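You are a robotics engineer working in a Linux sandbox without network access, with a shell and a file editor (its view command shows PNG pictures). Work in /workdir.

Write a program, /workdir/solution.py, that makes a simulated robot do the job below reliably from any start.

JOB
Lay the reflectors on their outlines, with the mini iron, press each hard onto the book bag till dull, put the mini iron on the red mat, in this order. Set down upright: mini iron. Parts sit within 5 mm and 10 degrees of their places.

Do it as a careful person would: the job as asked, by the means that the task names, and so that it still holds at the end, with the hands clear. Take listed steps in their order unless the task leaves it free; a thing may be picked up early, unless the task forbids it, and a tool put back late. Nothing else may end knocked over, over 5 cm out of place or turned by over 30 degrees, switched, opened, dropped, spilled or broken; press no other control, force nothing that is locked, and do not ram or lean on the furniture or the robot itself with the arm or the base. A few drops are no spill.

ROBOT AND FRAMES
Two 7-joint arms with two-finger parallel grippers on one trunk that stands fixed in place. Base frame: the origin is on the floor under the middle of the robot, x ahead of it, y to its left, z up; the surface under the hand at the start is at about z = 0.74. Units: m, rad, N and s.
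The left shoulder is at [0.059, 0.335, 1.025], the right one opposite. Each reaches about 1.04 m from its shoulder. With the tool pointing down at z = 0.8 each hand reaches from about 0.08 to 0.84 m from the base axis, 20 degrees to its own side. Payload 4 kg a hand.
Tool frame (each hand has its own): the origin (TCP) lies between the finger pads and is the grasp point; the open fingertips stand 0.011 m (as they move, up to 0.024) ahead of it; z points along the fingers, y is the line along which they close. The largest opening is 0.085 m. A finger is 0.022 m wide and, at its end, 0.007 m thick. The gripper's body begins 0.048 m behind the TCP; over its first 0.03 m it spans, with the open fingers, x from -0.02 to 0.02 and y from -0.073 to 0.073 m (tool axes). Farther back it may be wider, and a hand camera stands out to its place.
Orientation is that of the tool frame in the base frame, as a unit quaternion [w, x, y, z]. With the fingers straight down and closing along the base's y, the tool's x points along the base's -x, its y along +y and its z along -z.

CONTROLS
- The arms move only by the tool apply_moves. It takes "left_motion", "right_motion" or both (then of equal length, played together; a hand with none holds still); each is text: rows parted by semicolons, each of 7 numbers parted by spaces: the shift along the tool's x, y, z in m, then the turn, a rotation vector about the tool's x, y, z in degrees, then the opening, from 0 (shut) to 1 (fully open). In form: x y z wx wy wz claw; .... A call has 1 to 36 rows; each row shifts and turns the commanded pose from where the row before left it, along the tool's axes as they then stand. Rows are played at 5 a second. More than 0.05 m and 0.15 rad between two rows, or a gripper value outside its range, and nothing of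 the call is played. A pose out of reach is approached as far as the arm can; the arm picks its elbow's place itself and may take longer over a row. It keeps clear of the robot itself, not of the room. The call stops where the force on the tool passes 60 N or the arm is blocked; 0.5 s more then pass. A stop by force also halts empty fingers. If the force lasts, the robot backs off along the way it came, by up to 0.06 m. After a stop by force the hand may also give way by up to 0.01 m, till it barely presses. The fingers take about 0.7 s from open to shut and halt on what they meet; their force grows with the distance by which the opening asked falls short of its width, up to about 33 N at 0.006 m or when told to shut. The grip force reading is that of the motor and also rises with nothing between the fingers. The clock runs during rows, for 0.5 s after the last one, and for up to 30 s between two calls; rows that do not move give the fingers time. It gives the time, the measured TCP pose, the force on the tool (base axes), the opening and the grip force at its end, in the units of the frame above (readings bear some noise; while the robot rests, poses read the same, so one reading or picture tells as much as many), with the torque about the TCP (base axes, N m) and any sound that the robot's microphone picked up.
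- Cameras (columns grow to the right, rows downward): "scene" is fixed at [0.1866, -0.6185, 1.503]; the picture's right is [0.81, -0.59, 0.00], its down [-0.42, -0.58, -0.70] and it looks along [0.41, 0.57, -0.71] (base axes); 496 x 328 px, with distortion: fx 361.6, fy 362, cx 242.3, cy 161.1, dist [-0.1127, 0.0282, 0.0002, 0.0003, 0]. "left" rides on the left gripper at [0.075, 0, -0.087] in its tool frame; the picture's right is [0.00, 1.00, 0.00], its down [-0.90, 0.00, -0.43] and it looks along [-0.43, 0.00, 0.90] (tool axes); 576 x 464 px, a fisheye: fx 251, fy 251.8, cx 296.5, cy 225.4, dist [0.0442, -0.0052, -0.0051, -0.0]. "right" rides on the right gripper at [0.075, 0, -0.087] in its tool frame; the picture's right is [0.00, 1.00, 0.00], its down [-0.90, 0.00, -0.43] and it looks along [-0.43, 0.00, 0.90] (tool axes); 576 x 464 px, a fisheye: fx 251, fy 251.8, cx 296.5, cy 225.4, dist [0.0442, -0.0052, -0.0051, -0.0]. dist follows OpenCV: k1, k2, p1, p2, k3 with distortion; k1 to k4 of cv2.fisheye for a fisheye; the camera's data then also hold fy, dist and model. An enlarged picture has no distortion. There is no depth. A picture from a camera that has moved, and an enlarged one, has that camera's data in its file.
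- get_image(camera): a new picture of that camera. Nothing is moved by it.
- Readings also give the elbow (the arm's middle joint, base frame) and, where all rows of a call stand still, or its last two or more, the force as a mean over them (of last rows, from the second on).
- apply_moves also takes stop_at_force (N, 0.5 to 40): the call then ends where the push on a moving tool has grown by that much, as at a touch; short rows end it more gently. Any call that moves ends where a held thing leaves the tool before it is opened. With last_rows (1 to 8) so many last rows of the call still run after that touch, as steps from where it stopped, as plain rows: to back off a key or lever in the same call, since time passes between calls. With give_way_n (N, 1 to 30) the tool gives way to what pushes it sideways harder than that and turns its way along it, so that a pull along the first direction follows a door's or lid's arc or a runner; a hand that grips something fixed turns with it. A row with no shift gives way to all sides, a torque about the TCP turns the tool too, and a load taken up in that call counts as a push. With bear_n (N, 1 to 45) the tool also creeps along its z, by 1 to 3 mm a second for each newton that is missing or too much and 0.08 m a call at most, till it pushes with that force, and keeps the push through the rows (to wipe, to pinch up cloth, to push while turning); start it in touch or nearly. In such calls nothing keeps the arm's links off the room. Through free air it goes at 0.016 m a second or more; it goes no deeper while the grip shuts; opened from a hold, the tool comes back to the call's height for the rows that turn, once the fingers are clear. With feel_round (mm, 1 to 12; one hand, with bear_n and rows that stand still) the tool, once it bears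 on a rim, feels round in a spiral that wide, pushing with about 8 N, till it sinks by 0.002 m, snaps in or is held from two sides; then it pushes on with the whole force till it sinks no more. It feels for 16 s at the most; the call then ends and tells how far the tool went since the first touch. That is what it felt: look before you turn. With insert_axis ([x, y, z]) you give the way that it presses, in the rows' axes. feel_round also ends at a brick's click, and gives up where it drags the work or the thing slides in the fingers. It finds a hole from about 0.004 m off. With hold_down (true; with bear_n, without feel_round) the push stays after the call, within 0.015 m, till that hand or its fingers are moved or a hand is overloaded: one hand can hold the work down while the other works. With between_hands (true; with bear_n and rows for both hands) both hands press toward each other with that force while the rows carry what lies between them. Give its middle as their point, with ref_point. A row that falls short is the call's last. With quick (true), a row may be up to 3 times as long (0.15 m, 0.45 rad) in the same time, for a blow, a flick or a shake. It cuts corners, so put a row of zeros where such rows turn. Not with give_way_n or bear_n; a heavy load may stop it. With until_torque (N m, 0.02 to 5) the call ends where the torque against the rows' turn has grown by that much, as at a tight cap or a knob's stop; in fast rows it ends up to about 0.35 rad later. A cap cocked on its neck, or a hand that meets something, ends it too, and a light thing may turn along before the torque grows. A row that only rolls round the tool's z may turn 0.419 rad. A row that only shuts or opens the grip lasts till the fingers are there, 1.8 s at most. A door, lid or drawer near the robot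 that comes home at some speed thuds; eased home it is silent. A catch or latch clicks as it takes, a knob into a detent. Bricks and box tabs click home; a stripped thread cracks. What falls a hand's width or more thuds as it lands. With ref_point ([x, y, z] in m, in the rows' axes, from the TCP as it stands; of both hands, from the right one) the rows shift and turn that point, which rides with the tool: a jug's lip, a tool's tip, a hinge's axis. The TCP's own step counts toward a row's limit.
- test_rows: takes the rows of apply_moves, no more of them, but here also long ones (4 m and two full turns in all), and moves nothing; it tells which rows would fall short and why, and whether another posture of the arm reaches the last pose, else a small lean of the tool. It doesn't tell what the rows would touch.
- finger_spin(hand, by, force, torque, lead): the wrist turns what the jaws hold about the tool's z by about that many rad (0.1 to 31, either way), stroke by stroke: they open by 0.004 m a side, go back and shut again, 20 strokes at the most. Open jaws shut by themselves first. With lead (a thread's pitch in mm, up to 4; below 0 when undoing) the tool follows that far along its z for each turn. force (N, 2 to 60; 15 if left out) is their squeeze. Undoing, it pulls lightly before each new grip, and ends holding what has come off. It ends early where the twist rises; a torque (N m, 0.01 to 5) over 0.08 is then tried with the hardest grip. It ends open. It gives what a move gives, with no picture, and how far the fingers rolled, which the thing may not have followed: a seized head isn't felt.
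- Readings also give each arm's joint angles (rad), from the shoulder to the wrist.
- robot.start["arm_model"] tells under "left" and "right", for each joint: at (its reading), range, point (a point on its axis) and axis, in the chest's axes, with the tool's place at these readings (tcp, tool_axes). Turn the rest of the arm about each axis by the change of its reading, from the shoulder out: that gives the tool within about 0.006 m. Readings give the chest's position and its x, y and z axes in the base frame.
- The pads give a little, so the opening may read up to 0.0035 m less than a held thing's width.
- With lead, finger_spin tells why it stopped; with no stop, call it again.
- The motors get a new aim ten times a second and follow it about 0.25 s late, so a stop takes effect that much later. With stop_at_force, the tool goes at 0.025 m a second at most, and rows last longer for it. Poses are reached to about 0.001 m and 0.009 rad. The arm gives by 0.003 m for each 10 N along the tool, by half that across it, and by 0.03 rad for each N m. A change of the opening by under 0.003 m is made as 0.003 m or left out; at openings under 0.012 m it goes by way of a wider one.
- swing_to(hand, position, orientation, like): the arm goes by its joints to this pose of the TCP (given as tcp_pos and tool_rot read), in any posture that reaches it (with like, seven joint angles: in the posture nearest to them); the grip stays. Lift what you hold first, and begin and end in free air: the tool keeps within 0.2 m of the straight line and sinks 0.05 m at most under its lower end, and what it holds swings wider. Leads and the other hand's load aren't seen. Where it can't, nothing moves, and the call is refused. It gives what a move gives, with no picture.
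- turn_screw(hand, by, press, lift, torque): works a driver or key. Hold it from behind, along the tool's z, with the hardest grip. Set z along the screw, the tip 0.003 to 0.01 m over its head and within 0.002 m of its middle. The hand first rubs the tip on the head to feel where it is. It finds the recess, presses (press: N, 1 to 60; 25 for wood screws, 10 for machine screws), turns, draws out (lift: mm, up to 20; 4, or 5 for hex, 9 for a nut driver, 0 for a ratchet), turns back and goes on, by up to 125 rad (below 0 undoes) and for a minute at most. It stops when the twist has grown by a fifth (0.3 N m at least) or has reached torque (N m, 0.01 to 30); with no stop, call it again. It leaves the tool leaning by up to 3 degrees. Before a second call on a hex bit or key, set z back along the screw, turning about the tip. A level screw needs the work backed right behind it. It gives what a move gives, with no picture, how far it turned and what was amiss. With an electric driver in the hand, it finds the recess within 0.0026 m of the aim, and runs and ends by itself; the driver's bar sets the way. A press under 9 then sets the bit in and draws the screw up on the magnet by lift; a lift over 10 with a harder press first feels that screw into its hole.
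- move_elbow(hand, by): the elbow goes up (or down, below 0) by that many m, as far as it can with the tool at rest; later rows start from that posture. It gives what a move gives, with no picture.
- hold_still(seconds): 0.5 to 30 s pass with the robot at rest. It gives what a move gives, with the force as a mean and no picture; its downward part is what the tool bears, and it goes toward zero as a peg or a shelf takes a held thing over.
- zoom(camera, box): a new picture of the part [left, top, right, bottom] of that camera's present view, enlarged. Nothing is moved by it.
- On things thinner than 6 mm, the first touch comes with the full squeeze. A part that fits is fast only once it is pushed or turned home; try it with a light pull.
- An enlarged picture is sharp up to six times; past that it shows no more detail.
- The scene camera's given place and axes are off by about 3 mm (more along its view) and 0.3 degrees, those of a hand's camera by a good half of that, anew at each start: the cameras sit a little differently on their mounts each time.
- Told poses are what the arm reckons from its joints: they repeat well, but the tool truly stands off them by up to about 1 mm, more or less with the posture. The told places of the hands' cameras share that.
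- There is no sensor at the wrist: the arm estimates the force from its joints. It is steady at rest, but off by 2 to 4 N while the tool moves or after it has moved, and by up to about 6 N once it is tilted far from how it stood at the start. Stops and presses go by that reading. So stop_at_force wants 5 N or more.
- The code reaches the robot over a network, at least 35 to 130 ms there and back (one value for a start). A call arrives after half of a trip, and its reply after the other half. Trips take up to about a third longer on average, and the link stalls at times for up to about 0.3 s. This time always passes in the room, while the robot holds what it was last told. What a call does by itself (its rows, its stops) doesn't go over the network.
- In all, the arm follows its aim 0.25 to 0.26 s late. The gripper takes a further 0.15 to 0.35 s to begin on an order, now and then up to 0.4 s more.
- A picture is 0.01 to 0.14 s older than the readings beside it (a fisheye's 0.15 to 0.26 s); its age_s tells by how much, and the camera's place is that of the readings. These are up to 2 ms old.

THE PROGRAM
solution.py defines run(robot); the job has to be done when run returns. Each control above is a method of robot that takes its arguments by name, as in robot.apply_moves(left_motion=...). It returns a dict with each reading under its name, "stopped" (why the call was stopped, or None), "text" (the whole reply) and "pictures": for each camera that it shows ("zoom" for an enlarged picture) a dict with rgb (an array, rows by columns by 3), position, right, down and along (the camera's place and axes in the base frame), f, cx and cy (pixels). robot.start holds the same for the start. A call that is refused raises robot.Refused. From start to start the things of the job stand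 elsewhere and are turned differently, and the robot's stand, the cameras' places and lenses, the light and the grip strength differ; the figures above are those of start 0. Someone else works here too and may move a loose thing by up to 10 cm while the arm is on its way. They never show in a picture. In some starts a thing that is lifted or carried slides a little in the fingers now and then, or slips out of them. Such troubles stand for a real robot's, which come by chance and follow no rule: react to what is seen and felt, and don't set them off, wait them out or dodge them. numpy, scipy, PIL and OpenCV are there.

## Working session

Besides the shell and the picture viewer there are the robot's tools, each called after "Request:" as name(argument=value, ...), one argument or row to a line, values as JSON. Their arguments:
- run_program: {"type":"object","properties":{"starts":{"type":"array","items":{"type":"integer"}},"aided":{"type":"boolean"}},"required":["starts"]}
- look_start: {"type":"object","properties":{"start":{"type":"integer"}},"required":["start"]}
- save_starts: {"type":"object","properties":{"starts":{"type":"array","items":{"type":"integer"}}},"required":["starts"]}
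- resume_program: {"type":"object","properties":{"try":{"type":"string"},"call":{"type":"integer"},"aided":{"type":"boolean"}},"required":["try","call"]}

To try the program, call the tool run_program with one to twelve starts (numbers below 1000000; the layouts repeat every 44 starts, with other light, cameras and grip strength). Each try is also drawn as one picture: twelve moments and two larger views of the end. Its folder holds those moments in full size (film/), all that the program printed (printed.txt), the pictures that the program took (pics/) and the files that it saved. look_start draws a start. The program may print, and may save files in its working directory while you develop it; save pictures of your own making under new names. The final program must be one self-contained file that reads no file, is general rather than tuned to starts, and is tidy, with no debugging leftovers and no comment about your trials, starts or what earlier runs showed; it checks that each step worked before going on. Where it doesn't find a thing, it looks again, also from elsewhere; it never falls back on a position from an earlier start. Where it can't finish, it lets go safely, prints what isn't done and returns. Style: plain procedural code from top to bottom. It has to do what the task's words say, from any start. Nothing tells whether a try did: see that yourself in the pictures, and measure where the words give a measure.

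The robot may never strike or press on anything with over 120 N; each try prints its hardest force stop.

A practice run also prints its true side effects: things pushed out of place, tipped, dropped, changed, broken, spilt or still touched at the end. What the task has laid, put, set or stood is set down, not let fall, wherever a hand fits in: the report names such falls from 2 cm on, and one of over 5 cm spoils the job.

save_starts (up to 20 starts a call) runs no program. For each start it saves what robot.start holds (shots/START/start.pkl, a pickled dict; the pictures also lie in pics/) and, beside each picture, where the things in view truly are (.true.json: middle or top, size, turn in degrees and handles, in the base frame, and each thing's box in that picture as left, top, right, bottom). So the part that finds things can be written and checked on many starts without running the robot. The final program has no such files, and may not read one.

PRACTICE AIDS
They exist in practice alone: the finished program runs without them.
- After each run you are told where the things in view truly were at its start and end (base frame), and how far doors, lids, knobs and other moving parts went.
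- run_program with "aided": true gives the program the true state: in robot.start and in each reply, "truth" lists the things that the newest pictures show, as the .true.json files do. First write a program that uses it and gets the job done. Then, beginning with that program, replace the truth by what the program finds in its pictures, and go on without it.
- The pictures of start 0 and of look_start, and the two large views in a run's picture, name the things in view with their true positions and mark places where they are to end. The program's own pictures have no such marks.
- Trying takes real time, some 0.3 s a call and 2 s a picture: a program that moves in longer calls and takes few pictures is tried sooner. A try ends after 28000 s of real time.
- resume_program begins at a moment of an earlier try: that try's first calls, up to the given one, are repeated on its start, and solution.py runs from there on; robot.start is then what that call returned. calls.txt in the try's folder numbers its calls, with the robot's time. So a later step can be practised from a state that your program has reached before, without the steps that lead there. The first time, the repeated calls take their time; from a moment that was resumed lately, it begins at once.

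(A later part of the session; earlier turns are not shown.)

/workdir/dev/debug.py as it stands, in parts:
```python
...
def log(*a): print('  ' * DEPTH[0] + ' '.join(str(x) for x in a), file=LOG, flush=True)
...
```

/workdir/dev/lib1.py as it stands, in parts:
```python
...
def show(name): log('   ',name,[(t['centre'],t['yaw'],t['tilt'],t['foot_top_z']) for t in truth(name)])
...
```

Request:
run_program(
  starts=[50,51,52,53,54,55,56,57],
  aided=true,
)

```text
start 50: the program ran to its end; ended at 568 s after 289 calls; force stops 0; side effects: none; picture: runs/018_start50/film.png
truly, at the start (base frame, m): book bag middle [0.604, -0.03, 0.756], turned -90.0 degrees; reflective chevron middle [0.607, 0.333, 0.757], turned -90.0 degrees; reflective chevron middle [0.607, 0.265, 0.757], turned -90.0 degrees; reflective chevron middle [0.607, 0.197, 0.757], turned -90.0 degrees; reflective dot middle [0.522, 0.31, 0.757], turned -90.0 degrees; reflective dot middle [0.522, 0.22, 0.757], turned -90.0 degrees; reflective bar middle [0.697, 0.333, 0.757], turned -90.0 degrees; reflective bar middle [0.697, 0.265, 0.757], turned -90.0 degrees; reflective bar middle [0.697, 0.197, 0.757], turned -90.0 degrees; mini iron middle [0.591, -0.32, 0.792], turned 0.0 degrees; red mat top [0.587, -0.32, 0.754], turned 0.0 degrees; mini iron slider middle [0.631, -0.32, 0.792], slid to 0.011 (shut 0.0, open 0.011); red mat middle [0.587, -0.32, 0.751], turned 0.0 degrees; reflector board middle [0.607, -0.03, 0.748], turned -90.0 degrees
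truly, at the end (base frame, m): book bag middle [0.606, -0.028, 0.756], turned -90.0 degrees; reflective chevron middle [0.62, 0.028, 0.766], turned -89.0 degrees; reflective chevron middle [0.619, -0.028, 0.766], turned -90.0 degrees; reflective chevron middle [0.62, -0.083, 0.766], turned -89.0 degrees; reflective dot middle [0.618, 0.087, 0.766], turned -7.0 degrees; reflective dot middle [0.62, -0.144, 0.766], turned -60.0 degrees; reflective bar middle [0.537, 0.065, 0.766], turned -2.0 degrees; reflective bar middle [0.539, -0.029, 0.766], turned 0.0 degrees; reflective bar middle [0.54, -0.123, 0.766], turned 180.0 degrees; mini iron middle [0.589, -0.32, 0.792], turned 0.0 degrees; red mat top [0.588, -0.32, 0.754], turned 0.0 degrees; mini iron slider middle [0.629, -0.32, 0.792], slid to 0.011 (shut 0.0, open 0.011); red mat middle [0.588, -0.32, 0.751], turned 0.0 degrees
truly, parts that move: mini iron slider slides from 0 (shut) to 11 (open) mm: 11 at the start, 11 to 11 on the way, 11 at the end
All reflectors are pressed on, and the iron is on its mat.

start 51: the program ran to its end; ended at 933 s after 418 calls; force stops 0; side effects: none; picture: runs/018_start51/film.png
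truly, at the start (base frame, m): book bag middle [0.604, -0.08, 0.756], turned -90.0 degrees; reflective chevron middle [0.607, 0.283, 0.757], turned -90.0 degrees; reflective chevron middle [0.607, 0.215, 0.757], turned -90.0 degrees; reflective chevron middle [0.607, 0.147, 0.757], turned -90.0 degrees; reflective dot middle [0.522, 0.26, 0.757], turned -90.0 degrees; reflective dot middle [0.522, 0.17, 0.757], turned -90.0 degrees; reflective bar middle [0.697, 0.283, 0.757], turned -90.0 degrees; reflective bar middle [0.697, 0.215, 0.757], turned -90.0 degrees; reflective bar middle [0.697, 0.147, 0.757], turned -90.0 degrees; mini iron middle [0.591, -0.37, 0.792], turned 0.0 degrees; red mat top [0.587, -0.37, 0.754], turned 0.0 degrees; mini iron slider middle [0.631, -0.37, 0.792], slid to 0.011 (shut 0.0, open 0.011); red mat middle [0.587, -0.37, 0.751], turned 0.0 degrees; reflector board middle [0.607, -0.08, 0.748], turned -90.0 degrees
truly, at the end (base frame, m): book bag middle [0.606, -0.079, 0.756], turned -90.0 degrees; reflective chevron middle [0.619, -0.079, 0.766], turned -90.0 degrees; reflective chevron middle [0.623, 0.127, 0.757], turned -81.0 degrees; reflective chevron middle [0.618, -0.023, 0.766], turned -90.0 degrees; reflective dot middle [0.618, 0.036, 0.766], turned -30.0 degrees; reflective dot middle [0.618, -0.194, 0.766], turned -150.0 degrees; reflective bar middle [0.539, 0.015, 0.766], turned 0.0 degrees; reflective bar middle [0.539, -0.079, 0.766], turned 0.0 degrees; reflective bar middle [0.539, -0.174, 0.766], turned 180.0 degrees; mini iron middle [0.589, -0.37, 0.792], turned 0.0 degrees; red mat top [0.587, -0.37, 0.754], turned 0.0 degrees; mini iron slider middle [0.63, -0.37, 0.792], slid to 0.011 (shut 0.0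, open 0.011); red mat middle [0.587, -0.37, 0.751], turned 0.0 degrees; reflector board middle [0.607, -0.08, 0.748], turned -90.0 degrees
truly, parts that move: mini iron slider slides from 0 (shut) to 11 (open) mm: 11 at the start, 11 to 11 on the way, 11 at the end
Not done: a chevron is not in its outline

start 52: the program ran to its end; ended at 650 s after 315 calls; force stops 0; side effects: none; picture: runs/018_start52/film.png
truly, at the start (base frame, m): book bag middle [0.604, -0.03, 0.756], turned -90.0 degrees; reflective chevron middle [0.607, 0.333, 0.757], turned -90.0 degrees; reflective chevron middle [0.607, 0.265, 0.757], turned -90.0 degrees; reflective chevron middle [0.607, 0.197, 0.757], turned -90.0 degrees; reflective dot middle [0.522, 0.31, 0.757], turned -90.0 degrees; reflective dot middle [0.522, 0.22, 0.757], turned -90.0 degrees; reflective bar middle [0.697, 0.333, 0.757], turned -90.0 degrees; reflective bar middle [0.697, 0.265, 0.757], turned -90.0 degrees; reflective bar middle [0.697, 0.197, 0.757], turned -90.0 degrees; mini iron middle [0.591, -0.32, 0.792], turned 0.0 degrees; red mat top [0.587, -0.32, 0.754], turned 0.0 degrees; mini iron slider middle [0.631, -0.32, 0.792], slid to 0.011 (shut 0.0, open 0.011); red mat middle [0.587, -0.32, 0.751], turned 0.0 degrees; reflector board middle [0.607, -0.03, 0.748], turned -90.0 degrees
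truly, at the end (base frame, m): book bag middle [0.607, -0.028, 0.756], turned -90.0 degrees; reflective chevron middle [0.62, -0.028, 0.766], turned -90.0 degrees; reflective chevron middle [0.619, -0.082, 0.766], turned -91.0 degrees; reflective chevron middle [0.619, 0.027, 0.766], turned -90.0 degrees; reflective dot middle [0.62, 0.087, 0.766], turned -30.0 degrees; reflective dot middle [0.62, -0.144, 0.766], turned -60.0 degrees; reflective bar middle [0.541, -0.029, 0.766], turned 1.0 degrees; reflective bar middle [0.539, -0.123, 0.766], turned 180.0 degrees; reflective bar middle [0.54, 0.067, 0.766], turned 180.0 degrees; mini iron middle [0.589, -0.319, 0.792], turned 0.0 degrees; red mat top [0.588, -0.32, 0.754], turned 0.0 degrees; mini iron slider middle [0.629, -0.32, 0.792], slid to 0.011 (shut 0.0, open 0.011); red mat middle [0.588, -0.32, 0.751], turned 0.0 degrees
truly, parts that move: mini iron slider slides from 0 (shut) to 11 (open) mm: 11 at the start, 11 to 11 on the way, 11 at the end
All reflectors are pressed on, and the iron is on its mat.

start 53: the program ran to its end; ended at 2562 s after 971 calls; force stops 0; side effects: none; picture: runs/018_start53/film.png
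truly, at the start (base frame, m): book bag middle [0.654, 0.02, 0.756], turned -90.0 degrees; reflective chevron middle [0.657, 0.383, 0.757], turned -90.0 degrees; reflective chevron middle [0.657, 0.315, 0.757], turned -90.0 degrees; reflective chevron middle [0.657, 0.247, 0.757], turned -90.0 degrees; reflective dot middle [0.572, 0.36, 0.757], turned -90.0 degrees; reflective dot middle [0.572, 0.27, 0.757], turned -90.0 degrees; reflective bar middle [0.747, 0.383, 0.757], turned -90.0 degrees; reflective bar middle [0.747, 0.315, 0.757], turned -90.0 degrees; reflective bar middle [0.747, 0.247, 0.757], turned -90.0 degrees; mini iron middle [0.641, -0.27, 0.792], turned 0.0 degrees; red mat top [0.637, -0.27, 0.754], turned 0.0 degrees; mini iron slider middle [0.681, -0.27, 0.792], slid to 0.011 (shut 0.0, open 0.011); red mat middle [0.637, -0.27, 0.751], turned 0.0 degrees; reflector board middle [0.657, 0.02, 0.748], turned -90.0 degrees
truly, at the end (base frame, m): book bag middle [0.657, -0.122, 0.756], turned -86.0 degrees; reflective chevron middle [0.669, -0.123, 0.766], turned -86.0 degrees; reflective chevron middle [0.674, -0.176, 0.766], turned -85.0 degrees; reflective chevron middle [0.665, -0.068, 0.766], turned -86.0 degrees; reflective dot middle [0.678, -0.237, 0.766], turned -114.0 degrees; reflective bar middle [0.59, -0.128, 0.766], turned -176.0 degrees; reflective bar middle [0.582, -0.034, 0.766], turned 5.0 degrees; reflective bar middle [0.592, 0.241, 0.75], turned 1.0 degrees; mini iron middle [0.642, -0.34, 0.792], turned 5.0 degrees; red mat top [0.643, -0.341, 0.754], turned 5.0 degrees; red mat middle [0.643, -0.341, 0.751], turned 5.0 degrees; mini iron slider middle [0.682, -0.337, 0.792], slid to 0.011 (shut 0.0, open 0.011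)
truly, parts that move: mini iron slider slides from 0 (shut) to 11 (open) mm: 11 at the start, 11 to 11 on the way, 11 at the end
Not done: a bar is not in its outline

start 54: the program ran to its end; ended at 726 s after 322 calls; force stops 0; side effects: none; picture: runs/018_start54/film.png
truly, at the start (base frame, m): book bag middle [0.604, -0.08, 0.756], turned -90.0 degrees; reflective chevron middle [0.607, 0.283, 0.757], turned -90.0 degrees; reflective chevron middle [0.607, 0.215, 0.757], turned -90.0 degrees; reflective chevron middle [0.607, 0.147, 0.757], turned -90.0 degrees; reflective dot middle [0.522, 0.26, 0.757], turned -90.0 degrees; reflective dot middle [0.522, 0.17, 0.757], turned -90.0 degrees; reflective bar middle [0.697, 0.283, 0.757], turned -90.0 degrees; reflective bar middle [0.697, 0.215, 0.757], turned -90.0 degrees; reflective bar middle [0.697, 0.147, 0.757], turned -90.0 degrees; mini iron middle [0.591, -0.37, 0.792], turned 0.0 degrees; red mat top [0.587, -0.37, 0.754], turned 0.0 degrees; mini iron slider middle [0.631, -0.37, 0.792], slid to 0.011 (shut 0.0, open 0.011); reflector board middle [0.607, -0.08, 0.748], turned -90.0 degrees; red mat middle [0.587, -0.37, 0.751], turned 0.0 degrees; reflector leaflet middle [0.88, -0.099, 0.873], turned -89.0 degrees
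truly, at the end (base frame, m): book bag middle [0.607, -0.078, 0.756], turned -90.0 degrees; reflective chevron middle [0.62, -0.025, 0.766], turned -90.0 degrees; reflective chevron middle [0.62, -0.078, 0.766], turned -89.0 degrees; reflective chevron middle [0.621, -0.134, 0.766], turned -90.0 degrees; reflective dot middle [0.619, 0.037, 0.766], turned 90.0 degrees; reflective dot middle [0.62, -0.194, 0.766], turned -149.0 degrees; reflective bar middle [0.54, 0.016, 0.766], turned 0.0 degrees; reflective bar middle [0.54, -0.079, 0.766], turned 1.0 degrees; reflective bar middle [0.54, -0.174, 0.766], turned 179.0 degrees; mini iron middle [0.588, -0.37, 0.792], turned 0.0 degrees; red mat top [0.588, -0.37, 0.754], turned 0.0 degrees; mini iron slider middle [0.628, -0.37, 0.792], slid to 0.011 (shut 0.0, open 0.011); red mat middle [0.588, -0.37, 0.751], turned 0.0 degrees; reflector board middle [0.608, -0.08, 0.748], turned -90.0 degrees
truly, parts that move: mini iron slider slides from 0 (shut) to 11 (open) mm: 11 at the start, 11 to 11 on the way, 11 at the end
All reflectors are pressed on, and the iron is on its mat.

start 55: the program ran to its end; ended at 831 s after 378 calls; force stops 0; side effects: none; picture: runs/018_start55/film.png
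truly, at the start (base frame, m): book bag middle [0.604, -0.03, 0.756], turned -90.0 degrees; reflective chevron middle [0.607, 0.333, 0.757], turned -90.0 degrees; reflective chevron middle [0.607, 0.265, 0.757], turned -90.0 degrees; reflective chevron middle [0.607, 0.197, 0.757], turned -90.0 degrees; reflective dot middle [0.522, 0.31, 0.757], turned -90.0 degrees; reflective dot middle [0.522, 0.22, 0.757], turned -90.0 degrees; reflective bar middle [0.697, 0.333, 0.757], turned -90.0 degrees; reflective bar middle [0.697, 0.265, 0.757], turned -90.0 degrees; reflective bar middle [0.697, 0.197, 0.757], turned -90.0 degrees; mini iron middle [0.591, -0.32, 0.792], turned 0.0 degrees; red mat top [0.587, -0.32, 0.754], turned 0.0 degrees; mini iron slider middle [0.631, -0.32, 0.792], slid to 0.011 (shut 0.0, open 0.011); red mat middle [0.587, -0.32, 0.751], turned 0.0 degrees; reflector board middle [0.607, -0.03, 0.748], turned -90.0 degrees
truly, at the end (base frame, m): book bag middle [0.606, -0.028, 0.756], turned -90.0 degrees; reflective chevron middle [0.62, 0.029, 0.766], turned -91.0 degrees; reflective chevron middle [0.619, -0.028, 0.766], turned -90.0 degrees; reflective chevron middle [0.62, -0.084, 0.766], turned -90.0 degrees; reflective dot middle [0.618, -0.143, 0.766], turned -151.0 degrees; reflective dot middle [0.619, 0.087, 0.766], turned 172.0 degrees; reflective bar middle [0.54, 0.067, 0.766], turned 1.0 degrees; reflective bar middle [0.54, -0.029, 0.766], turned 0.0 degrees; reflective bar middle [0.54, -0.122, 0.766], turned 179.0 degrees; mini iron middle [0.588, -0.319, 0.792], turned 0.0 degrees; red mat top [0.588, -0.319, 0.754], turned 0.0 degrees; mini iron slider middle [0.628, -0.319, 0.792], slid to 0.011 (shut 0.0,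 open 0.011); red mat middle [0.588, -0.319, 0.751], turned 0.0 degrees
truly, parts that move: mini iron slider slides from 0 (shut) to 11 (open) mm: 11 at the start, 11 to 11 on the way, 11 at the end
All reflectors are pressed on, and the iron is on its mat.

start 56: the program ran to its end; ended at 710 s after 349 calls; force stops 0; side effects: none; picture: runs/018_start56/film.png
truly, at the start (base frame, m): book bag middle [0.654, 0.07, 0.756], turned -90.0 degrees; reflective chevron middle [0.657, 0.433, 0.757], turned -90.0 degrees; reflective chevron middle [0.657, 0.365, 0.757], turned -90.0 degrees; reflective chevron middle [0.657, 0.297, 0.757], turned -90.0 degrees; reflective dot middle [0.572, 0.41, 0.757], turned -90.0 degrees; reflective dot middle [0.572, 0.32, 0.757], turned -90.0 degrees; reflective bar middle [0.747, 0.433, 0.757], turned -90.0 degrees; reflective bar middle [0.747, 0.365, 0.757], turned -90.0 degrees; reflective bar middle [0.747, 0.297, 0.757], turned -90.0 degrees; mini iron middle [0.641, -0.22, 0.792], turned 0.0 degrees; red mat top [0.637, -0.22, 0.754], turned 0.0 degrees; mini iron slider middle [0.681, -0.22, 0.792], slid to 0.011 (shut 0.0, open 0.011); red mat middle [0.637, -0.22, 0.751], turned 0.0 degrees; reflector board middle [0.657, 0.07, 0.748], turned -90.0 degrees
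truly, at the end (base frame, m): book bag middle [0.656, 0.072, 0.756], turned -90.0 degrees; reflective chevron middle [0.67, 0.126, 0.766], turned -90.0 degrees; reflective chevron middle [0.669, 0.07, 0.766], turned -90.0 degrees; reflective chevron middle [0.669, 0.015, 0.766], turned -90.0 degrees; reflective dot middle [0.668, 0.187, 0.766], turned 90.0 degrees; reflective dot middle [0.668, -0.043, 0.766], turned -142.0 degrees; reflective bar middle [0.59, 0.167, 0.766], turned 0.0 degrees; reflective bar middle [0.589, 0.073, 0.766], turned 0.0 degrees; reflective bar middle [0.589, -0.022, 0.766], turned 1.0 degrees; mini iron middle [0.638, -0.22, 0.792], turned 0.0 degrees; red mat top [0.638, -0.22, 0.754], turned 0.0 degrees; red mat middle [0.638, -0.22, 0.751], turned 0.0 degrees; mini iron slider middle [0.678, -0.22, 0.792], slid to 0.011 (shut 0.0, open 0.011)
truly, parts that move: mini iron slider slides from 0 (shut) to 11 (open) mm: 11 at the start, 11 to 11 on the way, 11 at the end
All reflectors are pressed on, and the iron is on its mat.

start 57: the program ran to its end; ended at 1012 s after 421 calls; force stops 0; side effects: none; picture: runs/018_start57/film.png
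truly, at the start (base frame, m): book bag middle [0.604, -0.03, 0.756], turned -90.0 degrees; reflective chevron middle [0.607, 0.333, 0.757], turned -90.0 degrees; reflective chevron middle [0.607, 0.265, 0.757], turned -90.0 degrees; reflective chevron middle [0.607, 0.197, 0.757], turned -90.0 degrees; reflective dot middle [0.522, 0.31, 0.757], turned -90.0 degrees; reflective dot middle [0.522, 0.22, 0.757], turned -90.0 degrees; reflective bar middle [0.697, 0.333, 0.757], turned -90.0 degrees; reflective bar middle [0.697, 0.265, 0.757], turned -90.0 degrees; reflective bar middle [0.697, 0.197, 0.757], turned -90.0 degrees; mini iron middle [0.591, -0.32, 0.792], turned 0.0 degrees; red mat top [0.587, -0.32, 0.754], turned 0.0 degrees; mini iron slider middle [0.631, -0.32, 0.792], slid to 0.011 (shut 0.0, open 0.011); red mat middle [0.587, -0.32, 0.751], turned 0.0 degrees; reflector board middle [0.607, -0.03, 0.748], turned -90.0 degrees
truly, at the end (base frame, m): book bag middle [0.615, -0.135, 0.756], turned -80.0 degrees; reflective chevron middle [0.643, 0.396, 0.746], turned -101.0 degrees; reflective chevron middle [0.628, -0.134, 0.766], turned -79.0 degrees; reflective chevron middle [0.638, -0.188, 0.766], turned -79.0 degrees; reflective dot middle [0.607, -0.021, 0.766], turned -57.0 degrees; reflective dot middle [0.648, -0.247, 0.766], turned -38.0 degrees; reflective bar middle [0.549, -0.148, 0.766], turned -171.0 degrees; reflective bar middle [0.567, -0.241, 0.766], turned -169.0 degrees; reflective bar middle [0.532, -0.054, 0.766], turned -169.0 degrees; mini iron middle [0.604, -0.358, 0.792], turned 10.0 degrees; red mat top [0.603, -0.357, 0.754], turned 10.0 degrees; mini iron slider middle [0.644, -0.351, 0.792], slid to 0.011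 (shut 0.0, open 0.011); red mat middle [0.603, -0.357, 0.751], turned 10.0 degrees
truly, parts that move: mini iron slider slides from 0 (shut) to 11 (open) mm: 11 at the start, 11 to 11 on the way, 11 at the end
Not done: a chevron is not in its outline
```

```bash
cd /workdir; python dev/ev.py 018 | sed 's/[0-9]*:STOP the held thing left the tool(bear) ; //g' | cut -c1-900; cat > dev/show.sh <<'E'
#!/bin/bash
# show.sh run from to
sed -n "$2,$3p" /workdir/runs/$1/log.txt | grep -v '< judge' | sed 's/ q \[[^]]*\]//; s/; the commanded.*//; s/stopped in row/STOP/; s/ ([a-z]* hand): / /; s/the force on the tool changed by as much as was asked/touch/; s/apply //; s/  */ /g; s/{.camera.*} //' | cut -c1-${4:-170}
E
chmod +x dev/show.sh
```

```text
018_start50 dddddddd miss 3.2 bright 1.42 dull 0.73 lays 11 press 8 grasp 1 seat 1 swing 2 | All reflectors
      165:TROUBLE drop <dot [0.5209 0.2254 0.7859] 114.1 m0.00> ; 168:bring False ; 172:let_go False ; 233:TROUBLE moved bar [0.6404 0.1807 0.784 ] ; 334:TROUBLE drop <bar [0.5394 0.137  0.7864] 90.0 m0.00> ; 337:bring False ; 341:let_go False
018_start51 dodddddd miss 2.4 bright 1.41 dull 1.5 lays 21 press 7 grasp 1 seat 1 swing 2 | Not done: a ch
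      40:TROUBLE moved chevron [0.5779 0.1193 0.7861] ; 80:pick_up False ; 84:let_go False ; 110:find_again None ; 111:pick_up False ; 144:pick_up False ; 148:let_go False ; 177:find_again None ; 178:pick_up False ; 206:find_again None ; 207:pick_up False ; 238:STOP the held thing left the tool ; 239:pick_up False ; 243:let_go False ; 271:pick_up False ; 275:let_go False ; 305:TROUBLE drop <chevron [0.585  0.093  0.7815] 242.2 m0.00> ; 308:bring False ; 312:let_go False ; 372:TROUBLE moved chevron [0.6083 0.1275 0.7846] ; 412:TROUBLE drop <chevron [0.616  0.1903 0.7873] 269.9 m0.00> ; 415:bring False ; 419:let_go False ; 455:TROUBLE drop <chevron [0.6132 0.1265 0.7868] 262.7 m0.00> ; 458:bring False ; 462:let_go False ; 494:TROUBLE drop <chevron [0.6165 0.0155 0.7858] 269.1 m0.00> ; 497:bring False ; 501:let_go False ; 528:STOP the held thing left the tool ; 529:pick_up False ; 533:let_g
018_start52 dddddddd miss 1.8 bright 1.5 dull 0.69 lays 13 press 8 grasp 1 seat 1 swing 2 | All reflectors
      44:TROUBLE drop <chevron [0.6072 0.1517 0.7871] 270.1 m0.00> ; 47:bring False ; 51:let_go False ; 109:TROUBLE moved chevron [0.6123 0.1675 0.7865] ; 148:TROUBLE moved chevron [0.5985 0.2094 0.7866] ; 309:TROUBLE drop <bar [0.5364 0.025  0.7862] -90.2 m0.00> ; 312:bring False ; 316:let_go False ; 346:TROUBLE drop <bar [0.533  0.0463 0.7796] 89.8 m0.00> ; 349:bring False ; 353:let_go False ; 437:STOP the held thing left the tool(bear)
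018_start53 dddddodd miss 3.4 bright 1.41 dull 0.72 lays 26 press 7 grasp 1 seat 1 swing 2 | Not done: a ba
      44:TROUBLE drop <chevron [0.6598 0.0855 0.7893] 270.3 m0.00> ; 47:bring False ; 51:let_go False ; 80:pick_up False ; 84:let_go False ; 206:TROUBLE drop <dot [ 0.6155 -0.0742  0.7896] 119.7 m0.00> ; 209:bring False ; 213:let_go False ; 276:TROUBLE drop <dot [0.6213 0.1493 0.7929] 150.0 m0.00> ; 279:bring False ; 283:let_go False ; 312:TROUBLE moved dot [0.6517 0.2165 0.7811] ; 381:TROUBLE drop <bar [0.6083 0.2515 0.7917] 81.4 m0.00> ; 384:bring False ; 388:let_go False ; 419:pick_up False ; 423:let_go False ; 452:STOP the held thing left the tool ; 456:bring False ; 460:let_go False ; 465:follow_bag False ; 468:follow_bag False ; 472:follow_bag False ; 475:follow_bag False ; 479:follow_bag False ; 483:follow_bag False ; 490:follow_bag False ; 493:follow_bag False ; 497:follow_bag False ; 501:follow_bag False ; 505:follow_bag False ; 509:follow_bag False ; 513:follow_bag False ; 517:
018_start54 dddddddd miss 2.3 bright 1.38 dull 0.72 lays 13 press 8 grasp 1 seat 1 swing 2 | All reflectors
      72:TROUBLE moved chevron [0.618  0.1632 0.7933] ; 113:TROUBLE moved chevron [0.5961 0.2033 0.7937] ; 248:TROUBLE drop <dot [0.569  0.0475 0.7927] 150.2 m0.00> ; 251:bring False ; 255:let_go False ; 292:STOP the held thing left the tool ; 295:let_go False ; 323:STOP the held thing left the tool ; 324:pick_up False ; 328:let_go False ; 370:let_go False
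018_start55 dddddddd miss 3.4 bright 1.44 dull 1.64 lays 17 press 8 grasp 1 seat 1 swing 2 | All reflectors
      98:TROUBLE moved chevron [0.6093 0.4249 0.7899] ; 141:TROUBLE drop <chevron [0.6131 0.3989 0.7791] 270.0 m0.00> ; 144:bring False ; 148:let_go False ; 175:find_again None ; 176:pick_up False ; 239:TROUBLE moved dot [0.5904 0.1782 0.7905] ; 276:STOP the held thing left the tool ; 279:TROUBLE drop <dot [0.5944 0.1809 0.7582] 89.6 m0.00> ; 282:bring False ; 286:let_go False ; 319:TROUBLE drop <dot [0.6157 0.173  0.7916] 64.4 m0.00> ; 322:bring False ; 326:let_go False ; 361:TROUBLE drop <dot [0.5949 0.0331 0.7899] -30.4 m0.00> ; 364:bring False ; 368:let_go False ; 400:find_again None ; 401:pick_up False
018_start56 dddddddd miss 2.9 bright 1.49 dull 1.49 lays 16 press 8 grasp 1 seat 1 swing 2 | All reflectors
      68:TROUBLE moved chevron [0.6567 0.3226 0.7951] ; 138:TROUBLE drop <chevron [0.6565 0.1726 0.7959] 270.2 m0.00> ; 141:bring False ; 145:let_go False ; 204:TROUBLE drop <dot [0.5732 0.0741 0.7948] 131.8 m0.00> ; 207:bring False ; 211:let_go False ; 242:TROUBLE drop <dot [0.622  0.1993 0.7907] 150.2 m0.00> ; 245:bring False ; 249:let_go False ; 277:TROUBLE moved dot [0.6118 0.269  0.7883] ; 311:pick_up False ; 315:let_go False ; 345:pick_up False ; 349:let_go False ; 413:TROUBLE drop <dot [0.6187 0.1869 0.7959] 0.2 m0.00> ; 416:bring False ; 420:let_go False ; 641:STOP the arm was blocked; the com(bear)
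018_start57 ddoddddd miss 2.8 bright 1.41 dull 0.72 lays 22 press 7 grasp 1 seat 1 swing 2 | Not done: a ch
      99:TROUBLE moved chevron [0.6485 0.3903 0.7879] ; 133:find_again None ; 134:pick_up False ; 161:find_again None ; 162:pick_up False ; 189:find_again None ; 190:pick_up False ; 217:find_again None ; 218:pick_up False ; 245:find_again None ; 246:pick_up False ; 273:find_again None ; 274:pick_up False ; 301:find_again None ; 302:pick_up False ; 331:TROUBLE moved dot [0.4841 0.205  0.7795] ; 369:STOP the held thing left the tool ; 373:bring False ; 377:let_go False ; 413:pick_up False ; 417:let_go False ; 450:pick_up False ; 454:let_go False ; 486:pick_up False ; 490:let_go False ; 522:pick_up False ; 526:let_go False ; 622:TROUBLE drop <bar [ 0.5318 -0.0751  0.7897] -79.5 m0.00> ; 625:bring False ; 629:let_go False ; 754:find_mat None [([0.603 ; 757:find_mat None [([0.603
```

```bash
cd /workdir; dev/show.sh 018_start53 381 462; echo; dev/show.sh 018_start57 331 378
```

```text
 TROUBLE drop <bar [0.6083 0.2515 0.7917] 81.4 m0.00>
 # 187 t=354.5 left [0.6047, 0.2255, 0.8042] o 0.0404 F [0.5, -1.1, -2.7] 
 # 188 t=356.1 left [0.6047, 0.2255, 0.8042] o 0.0256 F [0.5, -1.0, -2.7] 
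 < bring False 
 > let_go [, left, 0.74]
 # 189 t=358.5 left [0.6043, 0.2255, 0.804] o 0.0444 F [-0.6, -0.5, -1.3] 
 # 190 t=359.7 left [0.6038, 0.2258, 0.8343] o 0.0444 F [-2.3, -1.0, -1.6] 
 < let_go False 
 > search [, [0.6038 0.2258 0.8343]]
 # 191 t=361.1 left [0.6042, 0.2258, 0.8796] o 0.0848 F [-1.7, 0.4, -2.6] 
 # 192 t=365.7 left [0.581, 0.0224, 0.9718] o 0.0848 F [-1.5, 0.0, -0.6] 
 # 193 zoom pic 32 look_down
 < follow_bag True <bag [0.6408 0.0234 0.7659] 90.0 lllllooo>[([0.654, 0.02, 0.756], -90.0, 0)]
 < note_spare None [<bar [0.7478 0.3161 0.7587] -0.9 m1.00>, <bar [0.7476 0.384 0.7588] -0.6 m1.00>]
 # 194 t=369.1 left [0.5446, 0.2259, 0.9728] o 0.0848 F [-2.3, -0.6, -1.7] 
 # 195 zoom pic 33 look_down
 < note_spare None [<bar [0.7497 0.3171 0.7614] -0.8 m1.00>, <bar [0.7494 0.3847 0.7619] -0.4 m1.00>, <bar [0.6096 0.2531 0.7517] 80.9 m1.00>]
 < search None 
< lay None 
> lay [, <bar [0.6096 0.2531 0.7517] 80.9 m1.00>, <O bar [ 0.59 -0.073] open t1 p0 miss 0.0 shine 0.00>, [left, 0, 180, 180]]
 > pick_up [, left, <bar [0.6096 0.2531 0.7517] 80.9 m1.00>, 0, 180]
 # 196 t=374.4 left [0.6161, 0.2906, 0.8799] o 0.046 F [-2.3, -1.4, -1.5] 
 # 197 t=375.8 left [0.6154, 0.291, 0.8053] o 0.046 F [-2.6, 0.1, -0.8] 
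 # 198 zoom pic 34 pick_up
 < find_again <bar [0.6104 0.2498 0.7519] 81.0 m1.00> <bar [0.6096 0.2531 0.7517] 80.9 m1.00>([0.607, 0.251, 0.75], -9.0, 0)
 # 199 t=377.2 left [0.6148, 0.2775, 0.7887] o 0.046 F [-2.0, -1.7, -2.2] 
 # 200 t=378.8 left [0.6148, 0.2774, 0.7775] o 0.046 F [-2.5, -1.6, -0.1] {'stop_at_force': 6} STOP 5 touch
 # 201 t=380.6 left [0.6185, 0.277, 0.7783] o 0.0404 F [-2.7, 0.5, -1.6] {'bear_n': 8} STOP 4 the held thing left the tool
 # 202 t=382.4 left [0.6185, 0.2768, 0.7751] o 0.0252 F [-5.2, -0.9, 9.0] {'bear_n': 8} 
 # 203 t=384.4 left [0.6179, 0.2769, 0.8024] o 0.0248 F [-2.5, -1.1, -2.6] 
 < pick_up False 
 > let_go [, left, 0.74]
 # 204 t=386.7 left [0.618, 0.2769, 0.8025] o 0.0448 F [-2.4, -1.1, -2.7] 
 # 205 t=387.9 left [0.6181, 0.2773, 0.8325] o 0.0448 F [-2.2, -1.7, -2.5] 
 < let_go False 
 > search [, [0.6181 0.2773 0.8325]]
 # 206 t=389.3 left [0.6186, 0.2767, 0.8798] o 0.0848 F [-0.9, -0.5, -2.1] 
 # 207 t=394.7 left [0.5821, 0.0242, 0.9732] o 0.0848 F [-1.3, -0.3, -2.2] 
 # 208 zoom pic 35 look_down
 < follow_bag True <bag [0.6408 0.0231 0.7659] 89.9 lllllooo>[([0.654, 0.02, 0.756], -90.0, 0)]
 < note_spare None [<bar [0.7497 0.3171 0.7614] -0.8 m1.00>, <bar [0.7494 0.3847 0.7619] -0.4 m1.00>]
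 # 209 t=398.3 left [0.5581, 0.2769, 0.9734] o 0.0848 F [-1.4, -0.5, -1.8] 
 # 210 zoom pic 36 look_down
 < note_spare None [<bar [0.7497 0.3851 0.7617] -0.5 m1.00>, <bar [0.7502 0.3175 0.7607] -0.8 m1.00>, <bar [0.6099 0.2531 0.7516] 80.9 m1.00>]
 < search None 
< lay None 
> lay [, <bar [0.6099 0.2531 0.7516] 80.9 m1.00>, <O bar [ 0.589 -0.073] open t2 p0 miss 0.0 shine 0.00>, [left, 0, 0, 0]]
 > pick_up [, left, <bar [0.6099 0.2531 0.7516] 80.9 m1.00>, 0, 0]
 # 211 t=403.0 left [0.6048, 0.2156, 0.8797] o 0.0456 F [-1.7, -1.0, -0.9] 
 # 212 t=404.4 left [0.6039, 0.2163, 0.8061] o 0.0456 F [-2.4, -0.6, -1.1] 
 # 213 zoom pic 37 pick_up
 < find_again <bar [0.6063 0.2514 0.7521] 81.0 m1.00> <bar [0.6099 0.2531 0.7516] 80.9 m1.00>([0.607, 0.25, 0.75], -9.0, 0)
 # 214 t=405.9 left [0.6017, 0.2227, 0.7878] o 0.0456 F [-0.4, -0.7, -2.7] 
 # 215 t=407.8 left [0.6015, 0.2234, 0.771] o 0.0456 F [-1.3, -0.2, 1.7] {'stop_at_force': 6} STOP 7 touch
 # 216 t=411.6 left [0.5996, 0.2238, 0.7719] o 0.0384 F [-10.6, 1.6, 9.9] {'bear_n': 8} 
 # 217 t=412.8 left [0.5996, 0.2243, 0.7721] o 0.0376 F [-1.5, 0.2, -0.4] STOP 2 the held thing left the tool
 < pick_up True 
 > bring [, left, <O bar [ 0.589 -0.073] open t3 p0 miss 0.0 shine 0.00>, 0]
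 # 218 t=416.8 left [0.5935, -0.1263, 0.8037] o 0.0252 F [-1.2, -0.9, -1.4] 
 < bring False 
 > let_go [, left, 0.74]
 # 219 t=419.0 left [0.5935, -0.1262, 0.8035] o 0.0444 F [-1.1, -1.0, -1.2] 
 # 220 t=420.2 left [0.5935, -0.1254, 0.8339] o 0.0444 F [-2.4, -0.5, -2.4] 
 < let_go False 
 > search [, [ 0.5935 -0.1254 0.8339]]
 # 221 t=421.6 left [0.5922, -0.1242, 0.8793] o 0.0853 F [-2.4, -0.9, -1.4] 

 TROUBLE moved dot [0.4841 0.205 0.7795]
 # 138 t=352.6 right [0.4848, 0.2046, 0.8001] o 0.038 F [-0.7, 2.8, 0.9] 
 > let_go [, right, 0.74]
 # 139 t=354.8 right [0.4853, 0.2042, 0.7779] o 0.038 F [-4.0, -0.3, 1.2] {'stop_at_force': 6} STOP 8 touch
 # 140 t=355.9 right [0.4853, 0.2043, 0.7779] o 0.038 F [-3.4, -0.1, 0.6] {'stop_at_force': 6} STOP 3 touch
 # 141 t=358.5 right [0.4851, 0.2045, 0.7782] o 0.0505 F [-3.5, -0.3, -0.7] 
 # 142 t=359.6 right [0.4849, 0.2039, 0.8083] o 0.0505 F [0.2, 2.1, -0.9] 
 < let_go True 
 > search [, [0.4849 0.2039 0.8083]]
 # 143 t=361.0 right [0.4853, 0.2042, 0.8796] o 0.0851 F [1.0, 3.0, 0.1] 
 # 144 t=365.5 right [0.5268, -0.0312, 0.9697] o 0.0851 F [-1.1, 3.5, 0.0] 
 # 145 zoom pic 34 look_down
 < follow_bag True <bag [ 0.5863 -0.0318 0.762 ] 90.0 lloooooo>[([0.604, -0.03, 0.756], -90.0, 0)]
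 < note_spare None [<dot [0.5242 0.3104 0.764 ] 89.9 m1.00>, <bar [0.6959 0.2651 0.7626] -0.0 m1.00>, <bar [0.696 0.3324 0.762 ] -0.1 m1.00>, <bar [0.6954 0.1969 0.7625] 
 # 146 t=371.9 right [0.4205, -0.3805, 0.9794] o 0.0851 F [-0.2, 3.0, 0.4] 
 # 147 t=376.4 left [0.4253, 0.2034, 0.9687] o 0.0851 F [0.9, -0.3, -3.1] 
 # 148 zoom pic 35 look_down
 < note_spare None [<dot [0.4841 0.2056 0.7534] 90.0 m1.00>, <dot [0.5201 0.3072 0.7609] 90.0 m1.00>, <bar [0.6959 0.2651 0.7626] -0.0 m1.00>, <bar [0.696 0.3324 0.762 ] 
 < search None 
< lay None 
> lay [, <dot [0.4841 0.2056 0.7534] 90.0 m1.00>, <O dot [ 0.616 -0.147] open t1 p0 miss 0.0 shine 0.00>, [right, 0, 0, 300]]
 > pick_up [, right, <dot [0.4841 0.2056 0.7534] 90.0 m1.00>, 0, 0]
 # 149 t=381.7 left [0.4199, 0.3803, 0.9806] o 0.0851 F [2.4, -2.0, -0.5] 
 # 150 t=385.9 right [0.4848, 0.1952, 0.8774] o 0.0524 F [-0.3, 2.2, -0.2] 
 # 151 t=387.2 right [0.484, 0.1955, 0.8068] o 0.0524 F [-1.8, 2.5, -1.0] 
 # 152 zoom pic 36 pick_up
 < find_again <dot [0.4871 0.2044 0.7473] 90.0 m1.00> <dot [0.4841 0.2056 0.7534] 90.0 m1.00>([0.485, 0.207, 0.75], -101.0, 0)
 # 153 t=388.5 right [0.4874, 0.2045, 0.783] o 0.0524 F [-1.8, 2.7, 0.8] 
 # 154 t=390.2 right [0.4871, 0.2045, 0.769] o 0.0524 F [-2.9, 4.3, 3.6] {'stop_at_force': 6} STOP 6 touch
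 # 155 t=394.6 right [0.4924, 0.2047, 0.7706] o 0.0414 F [2.4, 1.4, 7.6] {'bear_n': 8} 
 # 156 t=396.2 right [0.4891, 0.2026, 0.7748] o 0.041 F [-0.8, 3.1, -1.3] STOP 4 the held thing left the tool
 < pick_up True 
 > bring [, right, <O dot [ 0.616 -0.147] open t2 p0 miss 0.0 shine 0.00>, 300]
 # 157 t=402.0 right [0.4859, -0.1643, 0.7988] o 0.0308 F [-0.2, 5.0, -1.1] 
 < bring False 
 > let_go [, right, 0.74]
 # 158 t=404.3 right [0.4859, -0.1643, 0.7988] o 0.0502 F [-0.3, 5.0, -1.1] 
 # 159 t=405.5 right [0.4854, -0.1642, 0.8289] o 0.0502 F [1.6, 3.1, -0.3] 
 < let_go False 
 > search [, [ 0.4854 -0.1642 0.8289]]
```

```bash
cd /workdir; dev/show.sh 017_start101 206 220; echo; dev/show.sh 017_start107 238 254; echo; n=$(grep -n 'bring False' runs/016_start7/log.txt | cut -d: -f1 | head -1); dev/show.sh 016_start7 $((n-14)) $n 220; echo; dev/show.sh 018_start54 268 372 200 | grep -v -e look_down -e follow_bag -e note_spare -e search -e 'o 0.08'
```

```text
 > pick_up [, left, <bar [0.6968 0.2672 0.7593] 0.1 m1.00>, 0, 0]
 # 110 t=212.3 left [0.6593, 0.2669, 0.8806] o 0.0464 F [0.4, -0.1, 0.9] 
 # 111 t=213.7 left [0.6591, 0.2667, 0.8135] o 0.0464 F [2.0, 0.6, 0.9] 
 # 112 zoom pic 22 pick_up
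 < find_again <bar [0.6982 0.2663 0.7592] -0.6 m1.00> <bar [0.6968 0.2672 0.7593] 0.1 m1.00>
 # 113 t=215.2 left [0.6699, 0.2671, 0.7949] o 0.0464 F [0.4, -1.4, 0.5] 
 # 114 t=217.7 left [0.6701, 0.2669, 0.771] o 0.0464 F [0.6, -0.4, 1.4] {'stop_at_force': 6} STOP 9 touch
 # 115 t=221.9 left [0.6717, 0.2677, 0.7725] o 0.032 F [-0.6, 0.5, 6.8] {'bear_n': 8} 
 # 116 t=223.9 left [0.6704, 0.2665, 0.8021] o 0.032 F [1.5, -0.8, 1.1] 
 < pick_up True 
 > bring [, left, <O bar [ 0.538 -0.03 ] open t1 p0 miss 0.0 shine 0.00>, 0]
 # 117 t=228.8 left [0.5378, 0.2388, 0.8044] o 0.032 F [0.4, 0.5, -0.7] 
 # 118 t=231.8 left [0.5379, -0.0571, 0.8032] o 0.0248 F [0.2, -0.9, -0.8] STOP 13 the held thing left the tool
 < bring False 
 > let_go [, left, 0.74]

< lay None 
> lay [, <bar [0.7446 0.3842 0.7575] 0.2 m1.00>, <O bar [0.586 0.113] open t0 p0 miss 0.0 shine 0.00>, [left, 0, 0, 0]]
 > pick_up [, left, <bar [0.7446 0.3842 0.7575] 0.2 m1.00>, 0, 0]
 # 130 t=229.0 left [0.7075, 0.3837, 0.8802] o 0.0464 F [1.1, -1.2, -0.3] 
 # 131 t=230.4 left [0.7065, 0.3841, 0.8121] o 0.0464 F [0.3, 2.4, -1.8] 
 # 132 zoom pic 26 pick_up
 < find_again <bar [0.7451 0.3837 0.7587] 0.0 m1.00> <bar [0.7446 0.3842 0.7575] 0.2 m1.00>
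 # 133 t=231.7 left [0.717, 0.3835, 0.7943] o 0.0464 F [0.8, 1.2, -2.0] 
 # 134 t=234.0 left [0.7176, 0.3835, 0.7719] o 0.0464 F [-0.2, 1.5, 0.0] {'stop_at_force': 6} STOP 8 touch
 # 135 t=238.3 left [0.7191, 0.3855, 0.7736] o 0.032 F [-0.3, 0.7, 8.3] {'bear_n': 8} 
 # 136 t=240.3 left [0.7172, 0.3846, 0.8015] o 0.032 F [0.5, 0.6, -2.4] 
 < pick_up True 
 > bring [, left, <O bar [0.586 0.113] open t1 p0 miss 0.0 shine 0.00>, 0]
 # 137 t=245.0 left [0.5858, 0.3558, 0.8032] o 0.032 F [1.1, 2.2, -1.2] 
 # 138 t=248.2 left [0.5837, 0.0615, 0.8036] o 0.0248 F [0.2, -0.6, -1.1] STOP 14 the held thing left the tool
 < bring False 
 > let_go [, left, 0.74]

> lay [, <bar [0.6964 0.2834 0.7613] -0.1 m1.00>, <O bar [0.537 0.015] open t0 p0 miss 0.0 shine 0.00>, [left, 0, 0, 0]]
 > pick_up [, left, <bar [0.6964 0.2834 0.7613] -0.1 m1.00>, 0, 0]
 # 133 t=256.0 left [0.6593, 0.2828, 0.8808] o 0.0461 F [-0.2, -0.7, -2.0] 
 # 134 t=257.4 left [0.6575, 0.2836, 0.8154] o 0.0461 F [-0.8, -1.7, -1.7] 
 # 135 zoom pic 26 pick_up
 < find_again <bar [0.6966 0.2832 0.7608] -0.1 m1.00> <bar [0.6964 0.2834 0.7613] -0.1 m1.00>([0.697, 0.283, 0.757], -90.0, 0)
 # 136 t=259.0 left [0.6689, 0.2825, 0.7967] o 0.0461 F [-0.6, -1.5, -2.0] 
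 # 137 t=261.4 left [0.6684, 0.2829, 0.7706] o 0.0461 F [-0.3, 0.0, 1.0] {'stop_at_force': 6} STOP 9 touch
 # 138 t=263.9 left [0.6698, 0.2823, 0.7719] o 0.0384 F [-0.3, 1.2, -1.3] {'bear_n': 8} STOP 6 the held thing left the tool
 # 139 t=266.2 left [0.6713, 0.2822, 0.7725] o 0.032 F [-2.1, 1.4, 7.4] {'bear_n': 8} 
 # 140 t=268.2 left [0.6702, 0.2823, 0.8005] o 0.032 F [-1.1, 0.3, -3.1] 
 < pick_up True 
 > bring [, left, <O bar [0.537 0.015] open t1 p0 miss 0.0 shine 0.00>, 0]
 # 141 t=270.3 left [0.6179, 0.2732, 0.8023] o 0.025 F [-0.3, 0.0, -1.4] STOP 8 the held thing left the tool
 < bring False 

< lay None 
> lay [, <dot [0.5693 0.0476 0.7689] 89.6 m1.00>, <O dot [0.618 0.035] open t1 p0 miss 0.0 shine 0.00>, [left, 0, 180, 240]]
 > pick_up [, left, <dot [0.5693 0.0476 0.7689] 89.6 m1.00>, 0, 180]
 # 138 t=316.1 left [0.5688, 0.0573, 0.8797] o 0.0523 F [-1.0, -2.2, 1.4] 
 # 139 t=317.5 left [0.5693, 0.0572, 0.8216] o 0.0523 F [-1.9, -1.7, 0.7] 
 # 140 zoom pic 25 pick_up
 < find_again <dot [0.5667 0.0466 0.7687] 89.6 m1.00> <dot [0.5693 0.0476 0.7689] 89.6 m1.00>([0.568, 0.048, 0.766], -30.0, 0)
 # 141 t=318.9 left [0.567, 0.0473, 0.8043] o 0.0523 F [-0.5, -0.1, -0.3] 
 # 142 t=320.9 left [0.5666, 0.0471, 0.7852] o 0.0523 F [-0.6, -0.8, 2.9] {'stop_at_force': 6} STOP 7 touch
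 # 143 t=324.2 left [0.5674, 0.0461, 0.7879] o 0.0379 F [-2.2, 0.2, 8.1] {'bear_n': 8} 
 # 144 t=325.8 left [0.5667, 0.0471, 0.8038] o 0.0379 F [-0.6, -0.6, 0.9] 
 < pick_up True 
 > bring [, left, <O dot [0.618 0.035] open t2 p0 miss 0.0 shine 0.00>, 240]
 # 145 t=328.6 left [0.5672, 0.0473, 0.8048] o 0.0379 F [0.6, -0.7, 0.1] 
 # 146 t=330.0 left [0.5975, 0.0481, 0.804] o 0.0379 F [0.3, -0.7, -0.2] 
 # 147 zoom pic 26 bring
 < check_hold None <dot [0.5974 0.0478 0.7853] 149.5 m0.00>[0.0001 0.0003 0.0187]([0.596, 0.049, 0.782], 30.0, 0)
 # 148 t=331.7 left [0.6175, 0.0343, 0.8045] o 0.0379 F [-1.2, -0.7, 0.2] 
 < bring True 
 > let_go [, left, 0.7667]
 # 149 t=332.7 left [0.6175, 0.034, 0.7935] o 0.0269 F [0.1, -1.7, 1.1] {'stop_at_force': 6} STOP 4 the held thing left the tool
 # 150 t=334.9 left [0.6175, 0.0339, 0.7935] o 0.0497 F [-0.1, -2.0, 1.2] 
 # 151 t=336.1 left [0.6174, 0.0343, 0.8236] o 0.0497 F [0.4, -0.9, -0.5] 
 < let_go False 
< lay None 
> lay [, <dot [0.6198 0.0383 0.7697] 89.6 m0.97>, <O dot [0.618 0.035] open t2 p0 miss 3.8 shine 1.47>, [right, 0, 0, 300]]
 > pick_up [, right, <dot [0.6198 0.0383 0.7697] 89.6 m0.97>, 0, 0]
 # 156 t=351.2 right [0.62, 0.0286, 0.88] o 0.0523 F [0.3, 0.4, -0.6] 
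 # 157 t=352.6 right [0.6204, 0.0275, 0.8233] o 0.0523 F [1.2, 0.9, -0.4] 
 # 158 zoom pic 28 pick_up
 < find_again <dot [0.6185 0.0374 0.7697] 89.6 m1.00> <dot [0.6198 0.0383 0.7697] 89.6 m0.97>([0.619, 0.039, 0.766], 31.0, 0)
 # 159 t=353.9 right [0.6185, 0.0384, 0.8045] o 0.0523 F [0.1, 0.0, -1.2] 
 # 160 t=356.1 right [0.6195, 0.0383, 0.7853] o 0.0523 F [-0.7, -0.4, 1.1] {'stop_at_force': 6} STOP 8 touch
 # 161 t=358.8 right [0.6175, 0.0385, 0.7877] o 0.0379 F [1.3, 0.0, 0.1] {'bear_n': 8} STOP 7 the held thing left the tool
 # 162 t=365.2 right [0.619, 0.0411, 0.7906] o 0.0283 F [-0.6, 1.0, 9.0] {'bear_n': 8} 
 # 163 t=366.2 right [0.618, 0.0385, 0.7918] o 0.0307 F [1.0, 1.3, -1.1] STOP 3 the held thing left the tool
 < pick_up False 
 > let_go [, right, 0.74]
 # 164 t=368.0 right [0.6178, 0.0387, 0.7923] o 0.0499 F [0.2, 1.0, -0.7] 
 # 165 t=369.2 right [0.6179, 0.0385, 0.8224] o 0.0499 F [0.8, 1.3, -1.8] 
 < let_go False 
< lay None 
> lay [, <dot [0.6179 0.039 0.77 ] 89.6 m1.00>, <O dot [0.616 0.036] open t3 p0 miss 4.1 shine 1.58>, [left, 0, 180, 240]]
 > pick_up [, left, <dot [0.6179 0.039 0.77 ] 89.6 m1.00>, 0, 180]
 # 170 t=385.1 left [0.6174, 0.0488, 0.8789] o 0.0523 F [-0.7, -0.7, 0.2] 
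 # 171 t=386.5 left [0.618, 0.0492, 0.8237] o 0.0523 F [0.4, -0.5, 0.8] 
 # 172 zoom pic 30 pick_up
 < find_again <dot [0.6186 0.0371 0.77 ] 89.6 m1.00> <dot [0.6179 0.039 0.77 ] 89.6 m1.00>([0.62, 0.039, 0.766], 30.0, 0)
 # 173 t=387.9 left [0.6195, 0.037, 0.8047] o 0.0523 F [-1.1, -2.0, 1.2] 
 # 174 t=390.1 left [0.6193, 0.0371, 0.7852] o 0.0523 F [0.8, -0.4, 2.6] {'stop_at_force': 6} STOP 8 touch
 # 175 t=392.4 left [0.6196, 0.0369, 0.7868] o 0.0425 F [0.3, -0.4, 0.8] {'bear_n': 8} STOP 6 the held thing left the tool
 # 176 t=394.8 left [0.6206, 0.0359, 0.788] o 0.0379 F [-0.4, 0.5, 8.0] {'bear_n': 8} 
 # 177 t=396.4 left [0.6201, 0.0366, 0.8032] o 0.0379 F [-2.5, -0.8, 0.8] 
 < pick_up True 
 > bring [, left, <O dot [0.616 0.036] open t4 p0 miss 4.1 shine 1.58>, 240]
 # 178 t=399.5 left [0.6206, 0.0491, 0.8053] o 0.0379 F [-0.2, -1.5, -0.1] 
 # 179 t=400.9 left [0.5953, 0.0496, 0.8047] o 0.0379 F [1.0, -1.0, 0.7] 
 # 180 zoom pic 31 bring
 < check_hold None <dot [0.5948 0.0493 0.7862] 150.0 m0.00>[-0.0001 0.0005 0.0185]([0.594, 0.051, 0.783], 90.0, 0)
 # 181 t=402.6 left [0.6188, 0.0336, 0.8048] o 0.0379 F [-1.6, -1.0, 0.0] 
 < bring True 
 > let_go [, left, 0.7669]
 # 182 t=404.5 left [0.619, 0.0339, 0.7909] o 0.0307 F [0.0, 1.2, 4.5] {'stop_at_force': 6} STOP 6 touch
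 # 183 t=406.7 left [0.6188, 0.0343, 0.7887] o 0.0499 F [-1.3, 0.1, 0.5] 
 # 184 t=407.9 left [0.6185, 0.0343, 0.8191] o 0.0499 F [0.7, -1.3, 0.0] 
 < let_go False 
```

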